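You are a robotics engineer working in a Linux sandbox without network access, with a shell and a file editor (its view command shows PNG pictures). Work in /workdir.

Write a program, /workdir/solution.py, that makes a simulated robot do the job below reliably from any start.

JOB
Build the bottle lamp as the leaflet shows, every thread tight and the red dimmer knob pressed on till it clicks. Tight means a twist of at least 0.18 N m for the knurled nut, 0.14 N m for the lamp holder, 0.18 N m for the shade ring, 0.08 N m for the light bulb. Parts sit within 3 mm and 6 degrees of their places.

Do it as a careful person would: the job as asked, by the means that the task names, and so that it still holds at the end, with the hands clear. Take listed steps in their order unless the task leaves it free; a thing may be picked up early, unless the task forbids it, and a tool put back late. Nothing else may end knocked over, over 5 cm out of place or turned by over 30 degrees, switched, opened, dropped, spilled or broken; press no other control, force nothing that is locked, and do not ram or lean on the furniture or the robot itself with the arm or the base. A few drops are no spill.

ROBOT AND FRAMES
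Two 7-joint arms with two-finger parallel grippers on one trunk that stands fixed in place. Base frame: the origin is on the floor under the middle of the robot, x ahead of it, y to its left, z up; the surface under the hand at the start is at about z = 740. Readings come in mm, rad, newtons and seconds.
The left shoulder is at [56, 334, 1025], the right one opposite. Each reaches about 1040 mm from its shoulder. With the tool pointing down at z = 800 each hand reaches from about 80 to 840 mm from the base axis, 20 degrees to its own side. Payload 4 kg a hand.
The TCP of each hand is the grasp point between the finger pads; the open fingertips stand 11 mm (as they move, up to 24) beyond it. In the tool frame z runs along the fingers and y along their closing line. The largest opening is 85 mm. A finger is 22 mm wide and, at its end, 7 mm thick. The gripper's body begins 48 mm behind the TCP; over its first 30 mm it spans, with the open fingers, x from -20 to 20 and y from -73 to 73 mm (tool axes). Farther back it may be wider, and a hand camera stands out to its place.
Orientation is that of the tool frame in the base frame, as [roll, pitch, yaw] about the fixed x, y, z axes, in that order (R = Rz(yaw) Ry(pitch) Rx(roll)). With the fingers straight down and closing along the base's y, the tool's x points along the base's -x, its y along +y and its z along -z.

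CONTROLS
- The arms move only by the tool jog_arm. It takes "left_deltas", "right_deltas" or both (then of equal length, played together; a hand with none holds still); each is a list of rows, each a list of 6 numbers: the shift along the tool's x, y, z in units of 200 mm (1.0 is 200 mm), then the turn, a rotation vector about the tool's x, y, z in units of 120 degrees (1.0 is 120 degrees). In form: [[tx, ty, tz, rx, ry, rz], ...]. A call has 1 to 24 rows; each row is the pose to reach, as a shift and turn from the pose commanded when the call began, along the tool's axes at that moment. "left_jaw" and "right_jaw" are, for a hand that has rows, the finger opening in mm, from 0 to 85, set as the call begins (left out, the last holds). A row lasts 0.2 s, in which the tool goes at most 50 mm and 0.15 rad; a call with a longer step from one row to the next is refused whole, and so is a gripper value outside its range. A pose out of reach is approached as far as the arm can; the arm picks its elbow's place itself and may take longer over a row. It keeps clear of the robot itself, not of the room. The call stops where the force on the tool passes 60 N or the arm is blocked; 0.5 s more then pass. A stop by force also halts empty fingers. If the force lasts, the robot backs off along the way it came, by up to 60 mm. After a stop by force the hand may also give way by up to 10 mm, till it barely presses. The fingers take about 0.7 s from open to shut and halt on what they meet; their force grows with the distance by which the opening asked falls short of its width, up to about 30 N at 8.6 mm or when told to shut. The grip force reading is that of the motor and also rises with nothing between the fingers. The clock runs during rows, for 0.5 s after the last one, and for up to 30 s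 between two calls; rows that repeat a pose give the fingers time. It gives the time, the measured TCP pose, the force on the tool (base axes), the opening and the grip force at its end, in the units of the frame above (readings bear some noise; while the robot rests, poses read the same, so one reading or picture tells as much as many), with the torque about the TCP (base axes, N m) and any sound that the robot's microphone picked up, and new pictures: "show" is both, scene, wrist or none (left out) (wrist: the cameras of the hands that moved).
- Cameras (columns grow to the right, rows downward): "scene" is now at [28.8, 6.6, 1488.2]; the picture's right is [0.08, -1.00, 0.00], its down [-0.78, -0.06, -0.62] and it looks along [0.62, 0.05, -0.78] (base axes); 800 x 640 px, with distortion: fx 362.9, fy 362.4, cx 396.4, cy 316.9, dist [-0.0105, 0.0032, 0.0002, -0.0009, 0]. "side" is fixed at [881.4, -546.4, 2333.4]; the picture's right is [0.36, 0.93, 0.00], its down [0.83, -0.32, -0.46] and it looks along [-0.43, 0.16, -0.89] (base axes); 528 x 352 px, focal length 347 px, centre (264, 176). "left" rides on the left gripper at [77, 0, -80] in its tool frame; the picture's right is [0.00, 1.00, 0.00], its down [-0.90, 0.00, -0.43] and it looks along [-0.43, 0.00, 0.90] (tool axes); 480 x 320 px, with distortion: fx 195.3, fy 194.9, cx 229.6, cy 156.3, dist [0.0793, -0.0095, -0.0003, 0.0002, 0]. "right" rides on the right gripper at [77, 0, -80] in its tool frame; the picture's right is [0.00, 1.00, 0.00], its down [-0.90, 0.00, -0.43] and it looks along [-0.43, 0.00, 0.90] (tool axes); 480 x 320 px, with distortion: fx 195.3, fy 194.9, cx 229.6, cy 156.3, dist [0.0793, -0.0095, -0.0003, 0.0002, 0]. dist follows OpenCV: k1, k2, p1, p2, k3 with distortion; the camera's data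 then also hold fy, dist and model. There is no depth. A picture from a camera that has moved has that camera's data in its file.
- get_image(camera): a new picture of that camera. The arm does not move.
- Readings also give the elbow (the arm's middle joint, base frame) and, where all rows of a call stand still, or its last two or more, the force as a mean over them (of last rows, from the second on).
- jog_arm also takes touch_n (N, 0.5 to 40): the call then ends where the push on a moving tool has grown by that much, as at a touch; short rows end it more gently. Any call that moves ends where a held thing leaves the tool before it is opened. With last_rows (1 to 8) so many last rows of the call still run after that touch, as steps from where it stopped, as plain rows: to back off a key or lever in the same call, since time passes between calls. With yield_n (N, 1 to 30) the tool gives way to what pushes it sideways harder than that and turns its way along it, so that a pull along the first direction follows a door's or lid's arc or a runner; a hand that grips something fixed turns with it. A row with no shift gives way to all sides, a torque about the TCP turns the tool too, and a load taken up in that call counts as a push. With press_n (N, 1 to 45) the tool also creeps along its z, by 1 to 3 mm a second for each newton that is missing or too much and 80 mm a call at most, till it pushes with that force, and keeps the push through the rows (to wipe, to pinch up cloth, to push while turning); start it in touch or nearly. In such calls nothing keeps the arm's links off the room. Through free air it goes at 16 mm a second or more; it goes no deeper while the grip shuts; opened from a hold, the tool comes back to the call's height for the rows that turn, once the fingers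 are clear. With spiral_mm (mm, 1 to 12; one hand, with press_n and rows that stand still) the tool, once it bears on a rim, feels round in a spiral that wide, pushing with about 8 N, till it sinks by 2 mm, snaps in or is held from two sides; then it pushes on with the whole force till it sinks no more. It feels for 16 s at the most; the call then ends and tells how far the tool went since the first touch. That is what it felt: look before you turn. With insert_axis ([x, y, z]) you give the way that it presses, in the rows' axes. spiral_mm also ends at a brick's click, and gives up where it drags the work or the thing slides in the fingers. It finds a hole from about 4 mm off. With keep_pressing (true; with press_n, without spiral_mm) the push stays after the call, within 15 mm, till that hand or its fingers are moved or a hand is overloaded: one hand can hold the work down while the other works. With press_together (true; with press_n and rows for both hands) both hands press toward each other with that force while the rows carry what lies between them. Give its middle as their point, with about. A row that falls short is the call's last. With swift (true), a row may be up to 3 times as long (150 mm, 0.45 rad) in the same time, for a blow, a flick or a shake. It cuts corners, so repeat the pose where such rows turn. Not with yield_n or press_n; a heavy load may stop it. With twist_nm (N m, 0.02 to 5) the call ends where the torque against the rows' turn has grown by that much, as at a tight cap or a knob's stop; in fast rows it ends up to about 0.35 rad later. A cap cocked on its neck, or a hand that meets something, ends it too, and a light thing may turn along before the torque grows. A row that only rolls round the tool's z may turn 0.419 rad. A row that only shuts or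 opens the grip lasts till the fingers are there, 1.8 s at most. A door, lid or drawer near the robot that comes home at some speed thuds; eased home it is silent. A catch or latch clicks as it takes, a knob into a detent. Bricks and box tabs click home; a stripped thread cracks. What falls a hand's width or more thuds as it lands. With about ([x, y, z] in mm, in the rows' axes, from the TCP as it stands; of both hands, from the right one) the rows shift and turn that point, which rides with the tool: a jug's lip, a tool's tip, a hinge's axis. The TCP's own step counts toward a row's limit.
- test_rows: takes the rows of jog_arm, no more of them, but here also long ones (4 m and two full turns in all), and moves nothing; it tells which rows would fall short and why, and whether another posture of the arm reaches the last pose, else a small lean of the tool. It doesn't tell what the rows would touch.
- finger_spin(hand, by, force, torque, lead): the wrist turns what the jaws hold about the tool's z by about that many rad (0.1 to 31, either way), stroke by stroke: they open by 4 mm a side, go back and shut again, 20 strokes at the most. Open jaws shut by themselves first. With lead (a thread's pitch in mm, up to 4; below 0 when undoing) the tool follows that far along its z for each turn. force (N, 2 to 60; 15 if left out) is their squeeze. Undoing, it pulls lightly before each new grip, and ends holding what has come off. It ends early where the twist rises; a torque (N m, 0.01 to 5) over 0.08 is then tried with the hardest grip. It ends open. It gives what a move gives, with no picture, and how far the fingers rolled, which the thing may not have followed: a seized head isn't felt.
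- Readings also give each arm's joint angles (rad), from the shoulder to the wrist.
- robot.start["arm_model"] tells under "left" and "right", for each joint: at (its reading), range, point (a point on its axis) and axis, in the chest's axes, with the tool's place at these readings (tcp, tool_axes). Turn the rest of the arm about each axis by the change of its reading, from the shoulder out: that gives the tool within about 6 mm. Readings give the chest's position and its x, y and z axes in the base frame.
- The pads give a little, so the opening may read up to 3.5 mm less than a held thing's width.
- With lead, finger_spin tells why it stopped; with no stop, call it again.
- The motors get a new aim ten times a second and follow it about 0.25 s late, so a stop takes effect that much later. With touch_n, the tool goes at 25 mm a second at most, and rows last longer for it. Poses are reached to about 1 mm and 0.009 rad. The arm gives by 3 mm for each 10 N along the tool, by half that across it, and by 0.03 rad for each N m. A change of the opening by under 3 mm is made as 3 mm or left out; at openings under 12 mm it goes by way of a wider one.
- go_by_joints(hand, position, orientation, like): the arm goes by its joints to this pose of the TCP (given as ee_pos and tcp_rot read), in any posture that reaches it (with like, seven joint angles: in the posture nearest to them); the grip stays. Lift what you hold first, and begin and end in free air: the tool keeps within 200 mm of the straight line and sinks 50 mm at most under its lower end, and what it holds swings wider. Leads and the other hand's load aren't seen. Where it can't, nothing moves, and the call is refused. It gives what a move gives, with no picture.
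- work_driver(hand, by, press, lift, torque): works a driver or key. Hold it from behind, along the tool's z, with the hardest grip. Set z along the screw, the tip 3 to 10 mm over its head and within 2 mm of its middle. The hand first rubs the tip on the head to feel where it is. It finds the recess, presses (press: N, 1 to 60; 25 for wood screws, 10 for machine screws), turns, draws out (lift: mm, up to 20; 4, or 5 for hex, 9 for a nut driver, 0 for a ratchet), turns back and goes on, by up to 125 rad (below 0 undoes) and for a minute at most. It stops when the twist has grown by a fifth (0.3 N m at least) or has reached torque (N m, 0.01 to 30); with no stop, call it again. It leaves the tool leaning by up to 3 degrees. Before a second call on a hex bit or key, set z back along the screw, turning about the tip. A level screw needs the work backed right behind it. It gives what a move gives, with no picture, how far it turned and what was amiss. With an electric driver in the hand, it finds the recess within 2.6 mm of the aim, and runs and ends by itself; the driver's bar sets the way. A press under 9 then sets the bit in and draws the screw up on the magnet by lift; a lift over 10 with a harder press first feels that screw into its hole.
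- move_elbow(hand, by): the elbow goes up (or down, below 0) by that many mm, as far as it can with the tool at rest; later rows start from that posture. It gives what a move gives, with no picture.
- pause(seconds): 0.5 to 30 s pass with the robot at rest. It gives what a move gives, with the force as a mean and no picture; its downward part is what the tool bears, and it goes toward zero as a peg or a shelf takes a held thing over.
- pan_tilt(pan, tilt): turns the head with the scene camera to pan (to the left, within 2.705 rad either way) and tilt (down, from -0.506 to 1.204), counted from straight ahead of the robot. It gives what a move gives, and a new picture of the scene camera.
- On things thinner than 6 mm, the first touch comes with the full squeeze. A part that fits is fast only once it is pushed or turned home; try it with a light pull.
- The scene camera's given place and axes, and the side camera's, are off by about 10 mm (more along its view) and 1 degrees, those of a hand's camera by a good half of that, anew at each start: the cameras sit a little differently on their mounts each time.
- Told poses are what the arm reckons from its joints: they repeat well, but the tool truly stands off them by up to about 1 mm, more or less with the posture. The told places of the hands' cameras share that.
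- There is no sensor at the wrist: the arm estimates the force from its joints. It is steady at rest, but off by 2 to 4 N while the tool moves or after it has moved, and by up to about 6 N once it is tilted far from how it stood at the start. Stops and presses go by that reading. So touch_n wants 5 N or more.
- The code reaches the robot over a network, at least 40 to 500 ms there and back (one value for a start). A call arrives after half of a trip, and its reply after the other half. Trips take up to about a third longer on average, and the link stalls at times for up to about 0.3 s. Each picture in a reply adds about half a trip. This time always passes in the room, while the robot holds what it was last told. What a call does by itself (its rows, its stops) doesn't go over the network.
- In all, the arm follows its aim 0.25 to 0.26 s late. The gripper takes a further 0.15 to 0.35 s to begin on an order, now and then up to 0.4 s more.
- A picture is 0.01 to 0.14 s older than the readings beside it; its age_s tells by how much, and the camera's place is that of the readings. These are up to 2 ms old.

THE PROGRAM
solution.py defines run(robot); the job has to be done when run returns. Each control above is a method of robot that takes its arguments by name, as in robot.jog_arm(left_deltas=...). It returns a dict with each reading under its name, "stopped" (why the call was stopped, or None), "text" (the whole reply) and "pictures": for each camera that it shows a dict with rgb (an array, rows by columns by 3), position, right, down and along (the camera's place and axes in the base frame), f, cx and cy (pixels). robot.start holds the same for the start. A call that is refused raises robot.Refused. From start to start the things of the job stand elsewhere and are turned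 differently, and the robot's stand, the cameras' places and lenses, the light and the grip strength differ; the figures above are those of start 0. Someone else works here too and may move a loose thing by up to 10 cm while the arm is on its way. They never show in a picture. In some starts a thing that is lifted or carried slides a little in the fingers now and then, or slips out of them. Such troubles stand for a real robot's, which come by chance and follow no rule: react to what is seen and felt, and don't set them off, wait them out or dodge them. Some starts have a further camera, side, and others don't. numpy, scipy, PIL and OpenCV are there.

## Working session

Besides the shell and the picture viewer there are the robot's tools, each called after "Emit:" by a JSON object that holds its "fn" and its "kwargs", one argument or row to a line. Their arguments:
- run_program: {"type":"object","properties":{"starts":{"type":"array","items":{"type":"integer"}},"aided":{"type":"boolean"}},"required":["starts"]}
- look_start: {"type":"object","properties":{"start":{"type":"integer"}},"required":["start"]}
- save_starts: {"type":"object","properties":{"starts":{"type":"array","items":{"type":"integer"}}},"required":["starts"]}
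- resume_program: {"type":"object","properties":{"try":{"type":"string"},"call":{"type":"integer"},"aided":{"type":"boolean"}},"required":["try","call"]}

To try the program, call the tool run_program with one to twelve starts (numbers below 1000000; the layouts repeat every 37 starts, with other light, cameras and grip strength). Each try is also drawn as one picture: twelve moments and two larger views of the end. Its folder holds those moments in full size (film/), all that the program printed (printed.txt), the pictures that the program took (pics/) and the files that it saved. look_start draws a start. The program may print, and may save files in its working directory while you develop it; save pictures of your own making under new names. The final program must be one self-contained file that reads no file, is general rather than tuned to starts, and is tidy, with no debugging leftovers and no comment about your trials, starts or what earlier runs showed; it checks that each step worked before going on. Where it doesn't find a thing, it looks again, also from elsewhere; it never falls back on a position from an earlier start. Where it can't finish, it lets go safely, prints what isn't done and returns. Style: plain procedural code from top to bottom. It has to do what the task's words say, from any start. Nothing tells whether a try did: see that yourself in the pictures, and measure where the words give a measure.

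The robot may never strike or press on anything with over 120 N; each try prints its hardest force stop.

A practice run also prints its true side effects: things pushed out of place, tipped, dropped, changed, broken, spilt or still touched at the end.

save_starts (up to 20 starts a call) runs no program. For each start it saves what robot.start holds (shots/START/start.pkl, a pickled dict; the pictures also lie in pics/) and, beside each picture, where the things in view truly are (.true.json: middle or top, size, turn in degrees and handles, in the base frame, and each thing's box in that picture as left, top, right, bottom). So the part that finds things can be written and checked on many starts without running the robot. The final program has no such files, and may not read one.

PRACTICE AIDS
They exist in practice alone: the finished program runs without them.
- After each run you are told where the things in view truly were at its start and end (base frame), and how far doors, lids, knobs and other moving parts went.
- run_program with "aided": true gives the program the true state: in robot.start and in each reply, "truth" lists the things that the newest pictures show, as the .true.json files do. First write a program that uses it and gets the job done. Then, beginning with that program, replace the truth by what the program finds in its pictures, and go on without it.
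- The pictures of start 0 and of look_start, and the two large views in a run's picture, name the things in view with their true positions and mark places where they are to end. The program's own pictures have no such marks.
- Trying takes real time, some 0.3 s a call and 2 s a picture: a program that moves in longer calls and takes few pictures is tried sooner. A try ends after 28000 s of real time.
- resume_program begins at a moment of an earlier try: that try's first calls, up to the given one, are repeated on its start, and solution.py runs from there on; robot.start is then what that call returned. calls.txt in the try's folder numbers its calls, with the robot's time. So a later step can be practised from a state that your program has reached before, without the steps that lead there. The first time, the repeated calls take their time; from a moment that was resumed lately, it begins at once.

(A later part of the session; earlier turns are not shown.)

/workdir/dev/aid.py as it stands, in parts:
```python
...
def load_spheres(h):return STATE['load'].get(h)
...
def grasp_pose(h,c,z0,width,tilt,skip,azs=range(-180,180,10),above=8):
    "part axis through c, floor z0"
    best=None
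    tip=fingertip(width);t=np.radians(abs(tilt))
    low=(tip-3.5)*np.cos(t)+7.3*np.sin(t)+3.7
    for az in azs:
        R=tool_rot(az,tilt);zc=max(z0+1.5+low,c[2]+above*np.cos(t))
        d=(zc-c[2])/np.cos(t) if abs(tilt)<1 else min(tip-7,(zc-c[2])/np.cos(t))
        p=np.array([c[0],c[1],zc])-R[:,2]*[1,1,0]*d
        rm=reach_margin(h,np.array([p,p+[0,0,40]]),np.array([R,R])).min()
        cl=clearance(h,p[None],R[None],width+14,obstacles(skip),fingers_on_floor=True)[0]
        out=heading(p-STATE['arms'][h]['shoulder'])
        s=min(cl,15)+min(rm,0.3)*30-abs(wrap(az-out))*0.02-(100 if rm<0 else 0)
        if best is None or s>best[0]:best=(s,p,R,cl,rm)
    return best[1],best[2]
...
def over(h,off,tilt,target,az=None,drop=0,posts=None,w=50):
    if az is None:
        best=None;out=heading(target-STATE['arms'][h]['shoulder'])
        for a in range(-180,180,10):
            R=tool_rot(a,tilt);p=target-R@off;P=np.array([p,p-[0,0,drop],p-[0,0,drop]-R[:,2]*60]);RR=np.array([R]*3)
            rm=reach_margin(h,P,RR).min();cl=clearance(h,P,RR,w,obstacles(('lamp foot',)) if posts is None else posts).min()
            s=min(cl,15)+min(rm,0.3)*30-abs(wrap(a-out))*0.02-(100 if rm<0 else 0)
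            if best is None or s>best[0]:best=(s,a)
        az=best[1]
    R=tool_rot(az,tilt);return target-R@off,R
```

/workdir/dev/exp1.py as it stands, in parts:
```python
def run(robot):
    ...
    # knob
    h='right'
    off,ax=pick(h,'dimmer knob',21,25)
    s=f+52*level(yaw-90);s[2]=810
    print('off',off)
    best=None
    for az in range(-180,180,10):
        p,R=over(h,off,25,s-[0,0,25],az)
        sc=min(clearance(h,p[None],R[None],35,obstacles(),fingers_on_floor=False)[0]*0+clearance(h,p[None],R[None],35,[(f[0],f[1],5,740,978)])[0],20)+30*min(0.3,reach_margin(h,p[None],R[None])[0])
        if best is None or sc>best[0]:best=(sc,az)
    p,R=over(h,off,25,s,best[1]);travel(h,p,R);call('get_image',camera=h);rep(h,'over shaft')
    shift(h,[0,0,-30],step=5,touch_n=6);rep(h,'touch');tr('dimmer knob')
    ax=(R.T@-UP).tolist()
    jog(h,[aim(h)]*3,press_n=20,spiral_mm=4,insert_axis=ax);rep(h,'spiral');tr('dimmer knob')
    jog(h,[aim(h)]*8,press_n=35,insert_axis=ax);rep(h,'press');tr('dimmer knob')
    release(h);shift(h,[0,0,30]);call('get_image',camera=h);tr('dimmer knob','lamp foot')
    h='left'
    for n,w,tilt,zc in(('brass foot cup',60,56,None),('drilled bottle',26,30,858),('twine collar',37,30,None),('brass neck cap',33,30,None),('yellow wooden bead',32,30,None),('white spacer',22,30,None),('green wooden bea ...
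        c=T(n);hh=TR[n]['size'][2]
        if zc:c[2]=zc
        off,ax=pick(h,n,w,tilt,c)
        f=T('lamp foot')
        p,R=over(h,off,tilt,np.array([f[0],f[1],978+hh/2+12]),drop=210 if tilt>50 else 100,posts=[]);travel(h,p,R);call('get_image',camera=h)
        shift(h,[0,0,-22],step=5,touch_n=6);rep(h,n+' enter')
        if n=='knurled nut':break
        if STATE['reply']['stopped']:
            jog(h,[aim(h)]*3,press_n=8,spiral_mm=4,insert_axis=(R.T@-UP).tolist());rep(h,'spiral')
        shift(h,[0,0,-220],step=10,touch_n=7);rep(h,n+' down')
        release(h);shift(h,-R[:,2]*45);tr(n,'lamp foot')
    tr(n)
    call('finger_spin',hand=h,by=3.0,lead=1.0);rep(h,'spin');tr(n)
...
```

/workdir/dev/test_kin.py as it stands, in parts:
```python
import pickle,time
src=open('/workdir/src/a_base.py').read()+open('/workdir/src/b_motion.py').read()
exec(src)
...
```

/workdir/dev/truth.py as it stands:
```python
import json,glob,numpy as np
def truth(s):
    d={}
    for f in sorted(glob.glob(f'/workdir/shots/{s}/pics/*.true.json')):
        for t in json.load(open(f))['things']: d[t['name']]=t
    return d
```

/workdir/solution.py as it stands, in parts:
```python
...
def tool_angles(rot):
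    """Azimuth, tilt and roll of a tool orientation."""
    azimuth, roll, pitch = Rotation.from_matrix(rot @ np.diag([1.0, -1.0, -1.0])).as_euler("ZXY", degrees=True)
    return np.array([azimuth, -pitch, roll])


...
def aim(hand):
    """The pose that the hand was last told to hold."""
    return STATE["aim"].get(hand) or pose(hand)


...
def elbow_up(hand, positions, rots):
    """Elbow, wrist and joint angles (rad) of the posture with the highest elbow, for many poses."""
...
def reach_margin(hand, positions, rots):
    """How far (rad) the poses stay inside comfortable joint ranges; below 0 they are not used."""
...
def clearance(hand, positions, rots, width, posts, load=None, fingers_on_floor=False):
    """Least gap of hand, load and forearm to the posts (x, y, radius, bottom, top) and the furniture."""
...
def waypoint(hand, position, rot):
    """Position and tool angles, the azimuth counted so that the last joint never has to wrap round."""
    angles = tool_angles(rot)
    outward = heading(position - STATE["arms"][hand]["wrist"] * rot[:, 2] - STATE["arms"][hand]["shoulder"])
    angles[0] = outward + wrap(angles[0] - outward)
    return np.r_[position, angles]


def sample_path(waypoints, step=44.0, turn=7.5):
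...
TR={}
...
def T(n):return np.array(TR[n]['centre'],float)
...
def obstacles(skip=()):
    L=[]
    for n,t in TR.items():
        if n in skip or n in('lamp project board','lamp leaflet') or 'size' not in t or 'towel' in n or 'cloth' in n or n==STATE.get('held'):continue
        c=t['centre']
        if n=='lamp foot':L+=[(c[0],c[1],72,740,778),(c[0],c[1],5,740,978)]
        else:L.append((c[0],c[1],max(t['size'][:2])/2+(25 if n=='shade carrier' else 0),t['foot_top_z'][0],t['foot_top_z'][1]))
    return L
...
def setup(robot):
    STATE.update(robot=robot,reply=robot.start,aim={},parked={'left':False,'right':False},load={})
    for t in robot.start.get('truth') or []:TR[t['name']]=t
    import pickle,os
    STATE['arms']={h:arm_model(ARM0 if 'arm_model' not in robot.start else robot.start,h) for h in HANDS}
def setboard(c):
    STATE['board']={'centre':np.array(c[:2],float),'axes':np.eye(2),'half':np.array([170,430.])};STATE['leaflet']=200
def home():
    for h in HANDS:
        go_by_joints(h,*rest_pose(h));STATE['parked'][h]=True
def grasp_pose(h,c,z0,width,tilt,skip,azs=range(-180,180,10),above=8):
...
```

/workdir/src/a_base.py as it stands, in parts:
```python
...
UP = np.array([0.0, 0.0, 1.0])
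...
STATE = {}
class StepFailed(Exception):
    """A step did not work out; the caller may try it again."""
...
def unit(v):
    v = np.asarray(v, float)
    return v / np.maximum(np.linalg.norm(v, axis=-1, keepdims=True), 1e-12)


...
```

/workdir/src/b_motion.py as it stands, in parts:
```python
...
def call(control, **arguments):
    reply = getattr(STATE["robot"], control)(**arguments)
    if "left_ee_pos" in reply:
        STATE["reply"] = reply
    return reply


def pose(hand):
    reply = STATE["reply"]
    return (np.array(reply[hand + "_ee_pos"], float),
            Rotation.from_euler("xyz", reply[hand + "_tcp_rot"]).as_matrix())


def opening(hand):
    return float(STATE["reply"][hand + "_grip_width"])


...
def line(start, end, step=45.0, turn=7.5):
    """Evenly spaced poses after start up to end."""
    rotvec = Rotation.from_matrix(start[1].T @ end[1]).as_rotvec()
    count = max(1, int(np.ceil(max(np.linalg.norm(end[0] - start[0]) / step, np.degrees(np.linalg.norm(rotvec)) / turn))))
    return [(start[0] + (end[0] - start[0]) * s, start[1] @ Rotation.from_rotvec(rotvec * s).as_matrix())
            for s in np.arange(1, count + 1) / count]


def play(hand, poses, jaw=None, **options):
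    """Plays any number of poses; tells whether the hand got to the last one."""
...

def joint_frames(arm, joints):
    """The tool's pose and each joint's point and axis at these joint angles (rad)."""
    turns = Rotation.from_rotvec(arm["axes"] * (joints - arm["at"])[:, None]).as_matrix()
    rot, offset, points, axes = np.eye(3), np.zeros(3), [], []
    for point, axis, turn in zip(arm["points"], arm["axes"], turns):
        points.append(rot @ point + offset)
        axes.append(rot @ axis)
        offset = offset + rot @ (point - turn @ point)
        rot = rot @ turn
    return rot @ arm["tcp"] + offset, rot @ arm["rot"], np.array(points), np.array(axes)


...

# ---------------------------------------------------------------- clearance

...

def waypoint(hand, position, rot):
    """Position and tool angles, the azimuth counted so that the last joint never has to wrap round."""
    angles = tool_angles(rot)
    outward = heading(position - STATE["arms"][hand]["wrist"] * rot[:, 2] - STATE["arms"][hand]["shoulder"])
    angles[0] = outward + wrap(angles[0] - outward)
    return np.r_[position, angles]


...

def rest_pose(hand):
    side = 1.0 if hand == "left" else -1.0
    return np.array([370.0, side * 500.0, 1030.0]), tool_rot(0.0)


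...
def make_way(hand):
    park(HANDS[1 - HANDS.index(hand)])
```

Emit:
{"fn": "run_program", "kwargs": {
  "starts": [1],
  "aided": true
}}

```text
start 1: the program crashed; ended at 67 s after 32 calls; force stops 0; side effects: none; picture: runs/011_start1/film.png
truly, at the start (base frame, mm): lamp foot middle [462.0, 39.0, 863.0], turned -179.0 degrees; brass foot cup middle [474.0, 327.0, 755.0], turned -74.0 degrees; drilled bottle middle [622.0, 232.0, 809.0], turned -90.0 degrees; twine collar middle [494.0, 421.0, 756.0], turned 6.0 degrees; brass neck cap middle [451.0, 216.0, 755.0], turned -95.0 degrees; yellow wooden bead middle [437.0, 455.0, 760.0], turned -30.0 degrees; white spacer middle [409.0, 394.0, 754.0], turned 62.0 degrees; green wooden bead middle [614.0, 463.0, 758.0], turned 99.0 degrees; shade carrier middle [412.0, -298.0, 755.0], turned 108.0 degrees; lamp shade middle [608.0, -343.0, 807.0], turned 93.0 degrees; knurled nut middle [597.0, 308.0, 754.0], turned 21.0 degrees; lamp holder middle [543.0, -184.0, 768.0], turned -85.0 degrees; shade ring middle [641.0, -122.0, 755.0], turned -62.0 degrees; light bulb middle [587.0, -36.0, 765.0], turned 53.0 degrees; dimmer knob middle [666.0, 19.0, 757.0], turned -167.0 degrees; lamp project board middle [522.0, 72.0, 752.0], turned -90.0 degrees
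truly, at the end (base frame, mm): lamp foot middle [512.0, 69.0, 863.0], turned -179.0 degrees; brass foot cup middle [474.0, 327.0, 755.0], turned -74.0 degrees; drilled bottle middle [622.0, 232.0, 809.0], turned -90.0 degrees; twine collar middle [494.0, 421.0, 756.0], turned 6.0 degrees; brass neck cap middle [451.0, 216.0, 755.0], turned -95.0 degrees; yellow wooden bead middle [437.0, 455.0, 760.0], turned -30.0 degrees; white spacer middle [409.0, 394.0, 754.0], turned 62.0 degrees; green wooden bead middle [614.0, 463.0, 758.0], turned 99.0 degrees; shade carrier middle [412.0, -298.0, 755.0], turned 108.0 degrees; lamp shade middle [608.0, -343.0, 807.0], turned 93.0 degrees; knurled nut middle [597.0, 308.0, 754.0], turned 21.0 degrees; lamp holder middle [540.0, -184.0, 768.0], turned -114.0 degrees; shade ring middle [641.0, -122.0, 755.0], turned -62.0 degrees; light bulb middle [589.0, -38.0, 765.0], turned 29.0 degrees; dimmer knob middle [511.0, 121.0, 785.0], turned 140.0 degrees; checked tea towel middle [711.0, -511.0, 761.0], its own corners [[839.0, -499.0, 742.0], [718.0, -439.0, 742.0], [657.0, -571.0, 741.0], [698.0, -572.0, 742.0]], 17% lying open
 0. ] F [1.0, 1.2, 0.6] M [-0.51, -0.39, 0.1] w 9.9 44.4
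lifted | t 24.6 l [461.8, 47.8, 948.6] [-90.   54.8  -0.1] F [-0.7, 1.9, -12.2] M [-0.13, -0.08, 0.22] w 9.9 43.5
   T lamp foot [462.0, 39.0, 878.0] -179.0 0 [764.0, 993.0]
down | t 28.3 l [511.9, 77.4, 933.8] [-90.   54.9  -0. ] F [0.1, 0.6, -11.1] M [-0.1, 0.02, 0.18] w 9.9 44.2
     >> stopped in row 4 (left hand): the force on the tool changed by as much as was asked; the commanded pose now lies on the row's line, as far along as the tool got
   T lamp foot [512.0, 69.0, 863.0] -179.0 0 [749.0, 978.0]
grip dimmer knob | t 43.9 r [659.6, 15.8, 776.7] [29.8 25.   0. ] F [1.7, 0.5, 0.9] M [-0.09, 0.31, -0.12] w 20.9 44.3
off [-1.86  0.41 20.87]
over shaft | t 49.1 r [504.6, 123.7, 830.5] [-20.1  25.   -0.1] F [-0.6, -1.3, 0.3] M [0.13, 0.07, -0.09] w 20.9 44.1
touch | t 51.3 r [504.8, 123.7, 813.8] [-20.1  24.9  -0.2] F [0.7, -1.8, 1.0] M [0.15, 0.17, -0.04] w 20.9 43.7
     >> stopped in row 6 (right hand): the force on the tool changed by as much as was asked; the commanded pose now lies on the row's line, as far along as the tool got
   T dimmer knob [511.0, 122.0, 794.0] 143.0 0 [786.0, 802.0]
spiral | t 54.9 r [504.4, 122.3, 805.0] [-20.3  25.9   0.3] F [1.2, 0.2, -0.2] M [0.01, -0.06, -0.08] w 20.9 43.6
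     >> the right tool went since the first touch: [-0.8, -1.3, -8.9]
     >> heard: snap
     >> stopped in row 3 (right hand): it sank and bears again, or is held from two sides; the commanded pose is now the measured one
   T dimmer knob [511.0, 121.0, 785.0] 142.0 0 [777.0, 793.0]
press | t 57.6 r [504.6, 122.3, 803.1] [-20.4  26.5  -0. ] F [-8.0, -9.7, 35.6] M [-0.61, 0.25, -0.14] w 20.9 43.8
   T dimmer knob [511.0, 121.0, 785.0] 140.0 0 [777.0, 793.0]
   T dimmer knob [511.0, 121.0, 785.0] 140.0 0 [777.0, 793.0]
   T lamp foot [512.0, 69.0, 863.0] -179.0 0 [749.0, 978.0]
Traceback (most recent call last):
  File "solution.py", line 478, in run
    off,ax=pick(h,n,w,tilt,c)
           ~~~~^^^^^^^^^^^^^^
  File "solution.py", line 429, in pick
    travel(h,p+[0,0,45],R,jaw=width+16)
    ~~~~~~^^^^^^^^^^^^^^^^^^^^^^^^^^^^^
  File "solution.py", line 346, in travel
    raise StepFailed("no clear way for the %s hand" % hand)
<run_path>.StepFailed: no clear way for the left hand
```

```bash
cd /workdir; cat runs/011_start1/printed.txt | cut -c1-220 | tail -n +7 | head -70
```

```text
grip dimmer knob | t 43.9 r [659.6, 15.8, 776.7] [29.8 25.   0. ] F [1.7, 0.5, 0.9] M [-0.09, 0.31, -0.12] w 20.9 44.3
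off [-1.86  0.41 20.87]
over shaft | t 49.1 r [504.6, 123.7, 830.5] [-20.1  25.   -0.1] F [-0.6, -1.3, 0.3] M [0.13, 0.07, -0.09] w 20.9 44.1
touch | t 51.3 r [504.8, 123.7, 813.8] [-20.1  24.9  -0.2] F [0.7, -1.8, 1.0] M [0.15, 0.17, -0.04] w 20.9 43.7
     >> stopped in row 6 (right hand): the force on the tool changed by as much as was asked; the commanded pose now lies on the row's line, as far along as the tool got
   T dimmer knob [511.0, 122.0, 794.0] 143.0 0 [786.0, 802.0]
spiral | t 54.9 r [504.4, 122.3, 805.0] [-20.3  25.9   0.3] F [1.2, 0.2, -0.2] M [0.01, -0.06, -0.08] w 20.9 43.6
     >> the right tool went since the first touch: [-0.8, -1.3, -8.9]
     >> heard: snap
     >> stopped in row 3 (right hand): it sank and bears again, or is held from two sides; the commanded pose is now the measured one
   T dimmer knob [511.0, 121.0, 785.0] 142.0 0 [777.0, 793.0]
press | t 57.6 r [504.6, 122.3, 803.1] [-20.4  26.5  -0. ] F [-8.0, -9.7, 35.6] M [-0.61, 0.25, -0.14] w 20.9 43.8
   T dimmer knob [511.0, 121.0, 785.0] 140.0 0 [777.0, 793.0]
   T dimmer knob [511.0, 121.0, 785.0] 140.0 0 [777.0, 793.0]
   T lamp foot [512.0, 69.0, 863.0] -179.0 0 [749.0, 978.0]
Traceback (most recent call last):
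  File "solution.py", line 478, in run
    off,ax=pick(h,n,w,tilt,c)
           ~~~~^^^^^^^^^^^^^^
  File "solution.py", line 429, in pick
    travel(h,p+[0,0,45],R,jaw=width+16)
    ~~~~~~^^^^^^^^^^^^^^^^^^^^^^^^^^^^^
  File "solution.py", line 346, in travel
    raise StepFailed("no clear way for the %s hand" % hand)
<run_path>.StepFailed: no clear way for the left hand
```

```bash
cd /workdir; cat > dev/mock.py <<'E'
import pickle,copy,sys,numpy as np
sys.path.insert(0,'/workdir/dev')
from truth import truth
from scipy.spatial.transform import Rotation as Rot
class Mock:
    class Refused(Exception):pass
    def __init__(s,n):
        s.start=pickle.load(open(f'/workdir/shots/{n}/start.pkl','rb'));s.start['truth']=list(truth(n).values())
        s.r={k:v for k,v in s.start.items() if k not in('pictures','arm_model','truth')};s.r['text']='';s.r['pictures']={};s.n=0
        for h in('left','right'):s.r[h+'_elbow']=[0,0,2000]
    def out(s):s.n+=1;return dict(s.r)
    def jog_arm(s,**k):
        for h in('left','right'):
            if h+'_deltas' in k:
                rows=np.array(k[h+'_deltas']);assert len(rows)<=24
                p=np.array(s.r[h+'_ee_pos']);R=Rot.from_euler('xyz',s.r[h+'_tcp_rot'])
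                full=np.vstack([np.zeros(6),rows]);assert np.linalg.norm(np.diff(full[:,:3],axis=0),axis=1).max()*200<=(150 if k.get('swift') else 50)
                Q=Rot.from_rotvec(full[:,3:]*np.radians(120));assert (Q[:-1].inv()*Q[1:]).magnitude().max()<=0.45
                s.r[h+'_ee_pos']=list(p+R.apply(rows[-1,:3]*200));s.r[h+'_tcp_rot']=list((R*Q[-1]).as_euler('xyz'))
                if h+'_jaw' in k:s.r[h+'_grip_width']=k[h+'_jaw'] or 30
                s.r['time']+=0.5+0.2*len(rows)
        return s.out()
    def go_by_joints(s,hand,position,orientation,like=None):
        s.r[hand+'_ee_pos']=position;s.r[hand+'_tcp_rot']=orientation;return s.out()
    def get_image(s,camera):return {'pictures':{}}
    def __getattr__(s,n):return lambda **k:s.out()
E
cat > tmp/t.py <<'E'
import sys;sys.path.insert(0,'/workdir/dev')
from mock import Mock
exec(open('/workdir/solution.py').read())
m=Mock(1);setup(m);setboard(T('lamp project board'));home();TR['lamp foot']['centre']=[512,69,863]
h='left';n='brass foot cup'
p,R=grasp_pose(h,T(n),749,60,56,(n,));print(p,tool_angles(R),reach_margin(h,p[None],R[None]),clearance(h,p[None],R[None],76,obstacles((n,)),fingers_on_floor=True))
s=waypoint(h,*aim(h));g=waypoint(h,p+[0,0,45],R);print(s,g)
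g2=g.copy();g2[2]=1030
P,RR=sample_path([s,g2,g]);print(np.c_[P,reach_margin(h,P,RR),elbow_up(h,P,RR)[2],clearance(h,P,RR,85,obstacles())])
E
python3 tmp/t.py
```

```text
[467.88 334.29 768.63] [-50.  56.   0.] [0.15] [9.52]
[ 370.  500. 1030.   -0.   -0.    0.] [467.88 334.29 813.63 -50.    56.     0.  ]
[[ 378.9   484.94 1030.      0.59   -0.49    0.08    0.      1.83   -0.05    1.15    0.59  218.77]
 [ 387.8   469.87 1030.      0.53   -0.5     0.04    0.      1.89   -0.12    1.07    0.71  218.21]
 [ 396.69  454.81 1030.      0.48   -0.51    0.01    0.      1.94   -0.21    1.      0.85  217.71]
 [ 405.59  439.74 1030.      0.43   -0.53   -0.01   -0.      1.99   -0.33    0.95    1.01  217.29]
 [ 414.49  424.68 1030.      0.38   -0.56   -0.02   -0.      2.04   -0.46    0.91    1.21  216.93]
 [ 423.39  409.61 1030.      0.34   -0.6    -0.02   -0.      2.08   -0.61    0.9     1.41  216.64]
 [ 432.29  394.55 1030.      0.31   -0.63    0.01    0.      2.11   -0.75    0.91    1.62  216.43]
 [ 441.19  379.49 1030.      0.28   -0.66    0.04    0.      2.14   -0.88    0.95    1.82  216.3 ]
 [ 450.08  364.42 1030.      0.27   -0.68    0.1     0.      2.15   -0.99    1.      2.01  216.25]
 [ 458.98  349.36 1030.      0.26   -0.69    0.17    0.      2.16   -1.08    1.07    2.16  216.28]
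 [ 467.88  334.29 1030.      0.27   -0.69    0.24    0.      2.15   -1.14    1.14    2.3   209.12]
 [ 467.88  334.29  986.73    0.21   -0.69    0.34    0.      2.21   -1.22    1.08    2.46  176.89]
 [ 467.88  334.29  943.45    0.11   -0.69    0.45    0.      2.26   -1.3     1.03    2.64  142.22]
 [ 467.88  334.29  900.18   -0.07   -0.69    0.58    0.      2.29   -1.4     1.      2.82  111.84]
 [ 467.88  334.29  856.9    -0.24   -0.69    0.72    0.      2.3    -1.5     0.98    2.99   82.95]
 [ 467.88  334.29  813.63    0.13   -0.69    0.85    0.      2.29    1.56   -0.98    0.01   41.3 ]]
```

```bash
cd /workdir; python3 - <<'E'
s=open('/workdir/src/b_motion.py').read()
a=s.index('def joint_frames');b=s.index('# ---------------------------------------------------------------- clearance')
s=s[:a]+'''def forward(hand, joints):
    """Tool positions and orientations for rows of joint angles (rad)."""
    arm = STATE["arms"][hand]
    rots, offsets = np.tile(np.eye(3), (len(joints), 1, 1)), np.zeros((len(joints), 3))
    for point, axis, angles in zip(arm["points"], arm["axes"], (joints - arm["at"]).T):
        turns = Rotation.from_rotvec(axis * angles[:, None]).as_matrix()
        offsets = offsets + (rots @ (point - turns @ point)[..., None])[..., 0]
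        rots = rots @ turns
    return rots @ arm["tcp"] + offsets, rots @ arm["rot"]


def elbow_up(hand, positions, rots, flip=1):
    """Elbows, wrists and joint angles (rad) with the elbow at its highest; flip is the sign of joint 6."""
    arm = STATE["arms"][hand]
    wrists = positions - arm["wrist"] * rots[:, :, 2]
    out = wrists - arm["shoulder"]
    span, flat = np.linalg.norm(out, axis=1), np.hypot(out[:, 0], out[:, 1])
    upper, fore = arm["upper"], arm["fore"]
    bend = np.arccos(np.clip((span ** 2 - upper ** 2 - fore ** 2) / (2 * upper * fore), -1, 1))
    lean = np.arctan2(flat, out[:, 2]) - np.arctan2(fore * np.sin(bend), upper + fore * np.cos(bend))
    swing = np.arctan2(out[:, 1], out[:, 0])
    ahead = np.stack([np.cos(swing), np.sin(swing), 0 * swing], 1)
    elbows = arm["shoulder"] + upper * (ahead * np.sin(lean)[:, None] + UP * np.cos(lean)[:, None])
    forearm = Rotation.from_euler("ZY", np.stack([swing, lean + bend], 1)).as_matrix()
    local = forearm.transpose(0, 2, 1) @ rots @ np.diag([-1.0, -1.0, 1.0])
    pitch = flip * np.arccos(np.clip(local[:, 2, 2], -1, 1))
    twist = np.arctan2(flip * local[:, 1, 2], flip * local[:, 0, 2])
    spin = np.arctan2(flip * local[:, 2, 1], -flip * local[:, 2, 0])
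    mirror = 1.0 if hand == "left" else -1.0
    return elbows, wrists, np.stack([-mirror * swing, lean, 0 * lean, bend, mirror * twist, pitch, mirror * spin], 1)


def reach_margin(hand, positions, rots, flip):
    """How far (about rad) each pose stays inside the comfortable joint ranges; below 0 it is not used."""
    _, wrists, joints = elbow_up(hand, positions, rots, flip)
    arm = STATE["arms"][hand]
    span = np.linalg.norm(wrists - arm["shoulder"], axis=1)
    inward = wrists[:, 1] * (-1.0 if hand == "left" else 1.0)
    return np.min([(arm["upper"] + arm["fore"] - 12 - span) / 80, 2.42 - joints[:, 3], 1.95 - np.abs(joints[:, 5]),
                   np.abs(joints[:, 5]) - 0.15, 2.75 - np.abs(joints[:, 6]), 2.5 - np.abs(joints[:, 4]),
                   2.0 - np.abs(joints[:, 0]), joints[:, 1] + 0.7,
                   (np.hypot(wrists[:, 0], wrists[:, 1]) - 230) / 100, (230 - inward) / 100], axis=0)


def stroke_margin(hand, positions, rots, offsets):
    """For each pose, the reach margin in which the hand also gets to all these offsets from it."""
    return np.max([np.min([reach_margin(hand, positions + offset, rots, flip) for offset in offsets], axis=0)
                   for flip in (1, -1)], axis=0)


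def joints_now(hand):
    return np.array(STATE["reply"][hand + "_joint angles"], float)


def go_by_joints(hand, position, rot, flip=1):
    STATE["aim"][hand] = None
    try:
        call("go_by_joints", hand=hand, position=position.tolist(),
             orientation=Rotation.from_matrix(rot).as_euler("xyz").tolist(),
             like=elbow_up(hand, position[None], rot[None], flip)[2][0].tolist())
    except STATE["robot"].Refused:
        return False
    return np.linalg.norm(pose(hand)[0] - position) < 5


'''+s[b:]
a=s.index('def waypoint');b=s.index('def rest_pose')
s=s[:a]+'''def stacked(poses):
    return np.array([p for p, _ in poses]), np.array([r for _, r in poses])


def joint_line(hand, start, end, flips):
    """Closely spaced poses of the tool as the joints go evenly from one pose to the other."""
    joints = [elbow_up(hand, p[None], r[None], flip)[2][0] for (p, r), flip in zip((start, end), flips)]
    share = np.linspace(0, 1, 8 + int(25 * np.abs(joints[1] - joints[0]).max()))[:, None]
    positions, rots = forward(hand, joints[0] + share * (joints[1] - joints[0]))
    positions += (start[0] - positions[0]) * (1 - share) + (end[0] - positions[-1]) * share
    return list(zip(positions[1:-1], rots[1:-1])) + [end]


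def thin_out(start, poses):
    """Poses along the same path, as far apart as rows may be."""
    positions, rots = stacked([start] + poses)
    turns = Rotation.from_matrix(rots[:-1].transpose(0, 2, 1) @ rots[1:]).as_rotvec()
    steps = np.maximum(np.linalg.norm(np.diff(positions, axis=0), axis=1) / 46, np.linalg.norm(turns, axis=1) / 0.138)
    way = np.r_[0, np.cumsum(steps + 1e-9)]
    rows = []
    for mark in np.linspace(0, way[-1], int(np.ceil(way[-1])) + 1)[1:-1]:
        k = np.searchsorted(way, mark) - 1
        share = (mark - way[k]) / (way[k + 1] - way[k])
        rows.append((positions[k] + share * (positions[k + 1] - positions[k]),
                     rots[k] @ Rotation.from_rotvec(share * turns[k]).as_matrix()))
    return rows + [poses[-1]]


def plan_path(hand, goal, flips, width, posts, load):
    """A short path in three legs (up, across, down) that is in reach and keeps clear of things."""
    start = aim(hand)
    shoulder = STATE["arms"][hand]["shoulder"]
    ends = clearance(hand, *stacked([start, goal]), width, posts, load)

    def slack(poses):
        positions, rots = stacked(poses)
        wanted = np.minimum(22.0, np.minimum(ends[0] - 2 + 0.15 * np.linalg.norm(positions - start[0], axis=1),
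                                             ends[1] - 2 + 0.15 * np.linalg.norm(positions - goal[0], axis=1)))
        return (clearance(hand, positions, rots, width, posts, load) - wanted).min()

    def legs(end, flip):
        inward = unit((shoulder - end[0]) * [1, 1, 0])
        back = unit(-end[1][:, 2] * [1, 1, 0])
        lowest = min(0.0, reach_margin(hand, *stacked([end]), flip)[0]) - 0.05
        found = [(0.0, [end])]
        for rise in (50, 110, 180, 260, 340, 420):
            for aside in (0 * UP, 70 * back, 100 * inward, 200 * inward, -100 * inward):
                knee, top = (end[0] + min(rise, 50) * UP, end[1]), (end[0] + rise * UP + aside, end[1])
                poses = [end] + line(end, knee, 12.0) + line(knee, top, 12.0)
                if top[0][2] < 1260 and reach_margin(hand, *stacked(poses), flip).min() > lowest and slack(poses) > -3:
                    found.append((rise + np.linalg.norm(aside), poses))
        return found

    ups, downs = legs(start, flips[0]), legs(goal, flips[1])
    routes = sorted(((a + b + np.linalg.norm(up[-1][0] - down[-1][0]), up, down) for a, up in ups for b, down in downs),
                    key=lambda route: route[0])
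    best, best_slack = None, -12.0
    for _, up, down in routes[:40] + routes[40::max(1, len(routes) // 120)]:
        across = joint_line(hand, up[-1], down[-1], flips)
        spare = slack(across[::2] + across[-1:])
        if spare > best_slack:
            best, best_slack = (up, across, down[::-1]), spare
        if spare >= 0:
            break
    return best


def raise_elbow(hand):
    lack = elbow_up(hand, *stacked([pose(hand)]))[0][0, 2] - STATE["reply"][hand + "_elbow"][2]
    if lack > 25:
        STATE["aim"][hand] = None
        call("move_elbow", hand=hand, by=float(lack + 20))


def travel(hand, position, rot, jaw=None, onward=(), skip=()):
    """Takes the hand to a pose along a clear path, in a posture that can go on by the onward offsets."""
    goal = (np.asarray(position, float), rot)
    make_way(hand)
    STATE["parked"][hand] = False
    positions = goal[0] + np.array([0 * UP, *onward])
    margins = {flip: reach_margin(hand, positions, np.array([rot] * len(positions)), flip).min() for flip in (1, -1)}
    for attempt in range(3):
        flip = 1 if joints_now(hand)[5] >= 0 else -1
        flips = (flip, flip if margins[flip] > min(0.1, margins[-flip]) else -flip)
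        route = plan_path(hand, goal, flips, max(opening(hand), jaw or 0), obstacles(skip), load_spheres(hand))
        if route is None:
            raise StepFailed("no clear way for the %s hand" % hand)
        up, across, down = route
        if flips[0] != flips[1] or attempt:
            if len(up) > 1 or jaw is not None:
                play(hand, thin_out(up[0], up), jaw)
            if not go_by_joints(hand, *across[-1], flips[1]):
                play(hand, thin_out(aim(hand), across))
            arrived = play(hand, thin_out(aim(hand), down))
        else:
            arrived = play(hand, thin_out(up[0], up + across + down), jaw)
        if STATE["reply"]["stopped"]:
            raise StepFailed("the %s hand was stopped on its way" % hand)
        if arrived or np.linalg.norm(pose(hand)[0] - goal[0]) < 4:
            raise_elbow(hand)
            return
    raise StepFailed("the %s hand does not get to its pose" % hand)


'''+s[b:]
open('/workdir/src/b_motion.py','w').write(s)
s=open('/workdir/dev/aid.py').read()
s=s.replace("rm=reach_margin(h,np.array([p,p+[0,0,40]]),np.array([R,R])).min()","rm=stroke_margin(h,p[None],R[None],[0*UP,20*UP,45*UP])[0]")
s=s.replace("rm=reach_margin(h,P,RR).min()","rm=stroke_margin(h,p[None],R[None],[0*UP,-drop/2*UP,-drop*UP,-drop*UP-R[:,2]*60])[0]")
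s=s.replace("travel(h,p+[0,0,45],R,jaw=width+16)","travel(h,p+[0,0,45],R,jaw=width+16,onward=[-45*UP])")
open('/workdir/dev/aid.py','w').write(s)
s=open('/workdir/dev/exp1.py').read()
s=s.replace("reach_margin(h,p[None],R[None])[0]","reach_margin(h,p[None],R[None],1)[0]").replace("posts=[]);travel(h,p,R)","posts=[]);travel(h,p,R,onward=[-(210 if tilt>50 else 100)*UP]);print(joints_now(h))")
open('/workdir/dev/exp1.py','w').write(s)
s=open('/workdir/dev/mock.py').read()
s=s.replace("s.r[hand+'_ee_pos']=position;","s.r[hand+'_joint angles']=like;s.r['time']+=5;s.r[hand+'_ee_pos']=position;")
open('/workdir/dev/mock.py','w').write(s)
E
cat src/a_base.py src/b_motion.py dev/arm0.py dev/aid.py dev/exp1.py > solution.py
cat > tmp/t.py <<'E'
import sys,time;sys.path.insert(0,'/workdir/dev')
from mock import Mock
exec(open('/workdir/solution.py').read())
t=time.time();m=Mock(1);run(m);print(time.time()-t,m.n)
E
python3 tmp/t.py | grep -v ' T ' | cut -c1-90 | tail -32
```

```text
rod held | t 14.9 l [np.float64(462.0), np.float64(47.19152044288995), np.float64(935.7357
     >> 
lifted | t 15.8 l [np.float64(462.0), np.float64(47.19152044288995), np.float64(950.735764
     >> 
down | t 18.400000000000002 l [np.float64(512.0), np.float64(77.19152044288995), np.float6
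     >> 
grip dimmer knob | t 28.8 r [np.float64(659.015845151482), np.float64(17.768505062760475),
     >> 
off [-1.46  0.   19.91]Traceback (most recent call last):
  File "/workdir/tmp/t.py", line 4, in <module>
    t=time.time();m=Mock(1);run(m);print(time.time()-t,m.n)
                            ~~~^^^
  File "<string>", line 495, in run
  File "<string>", line 367, in travel
StepFailed: no clear way for the right hand
```

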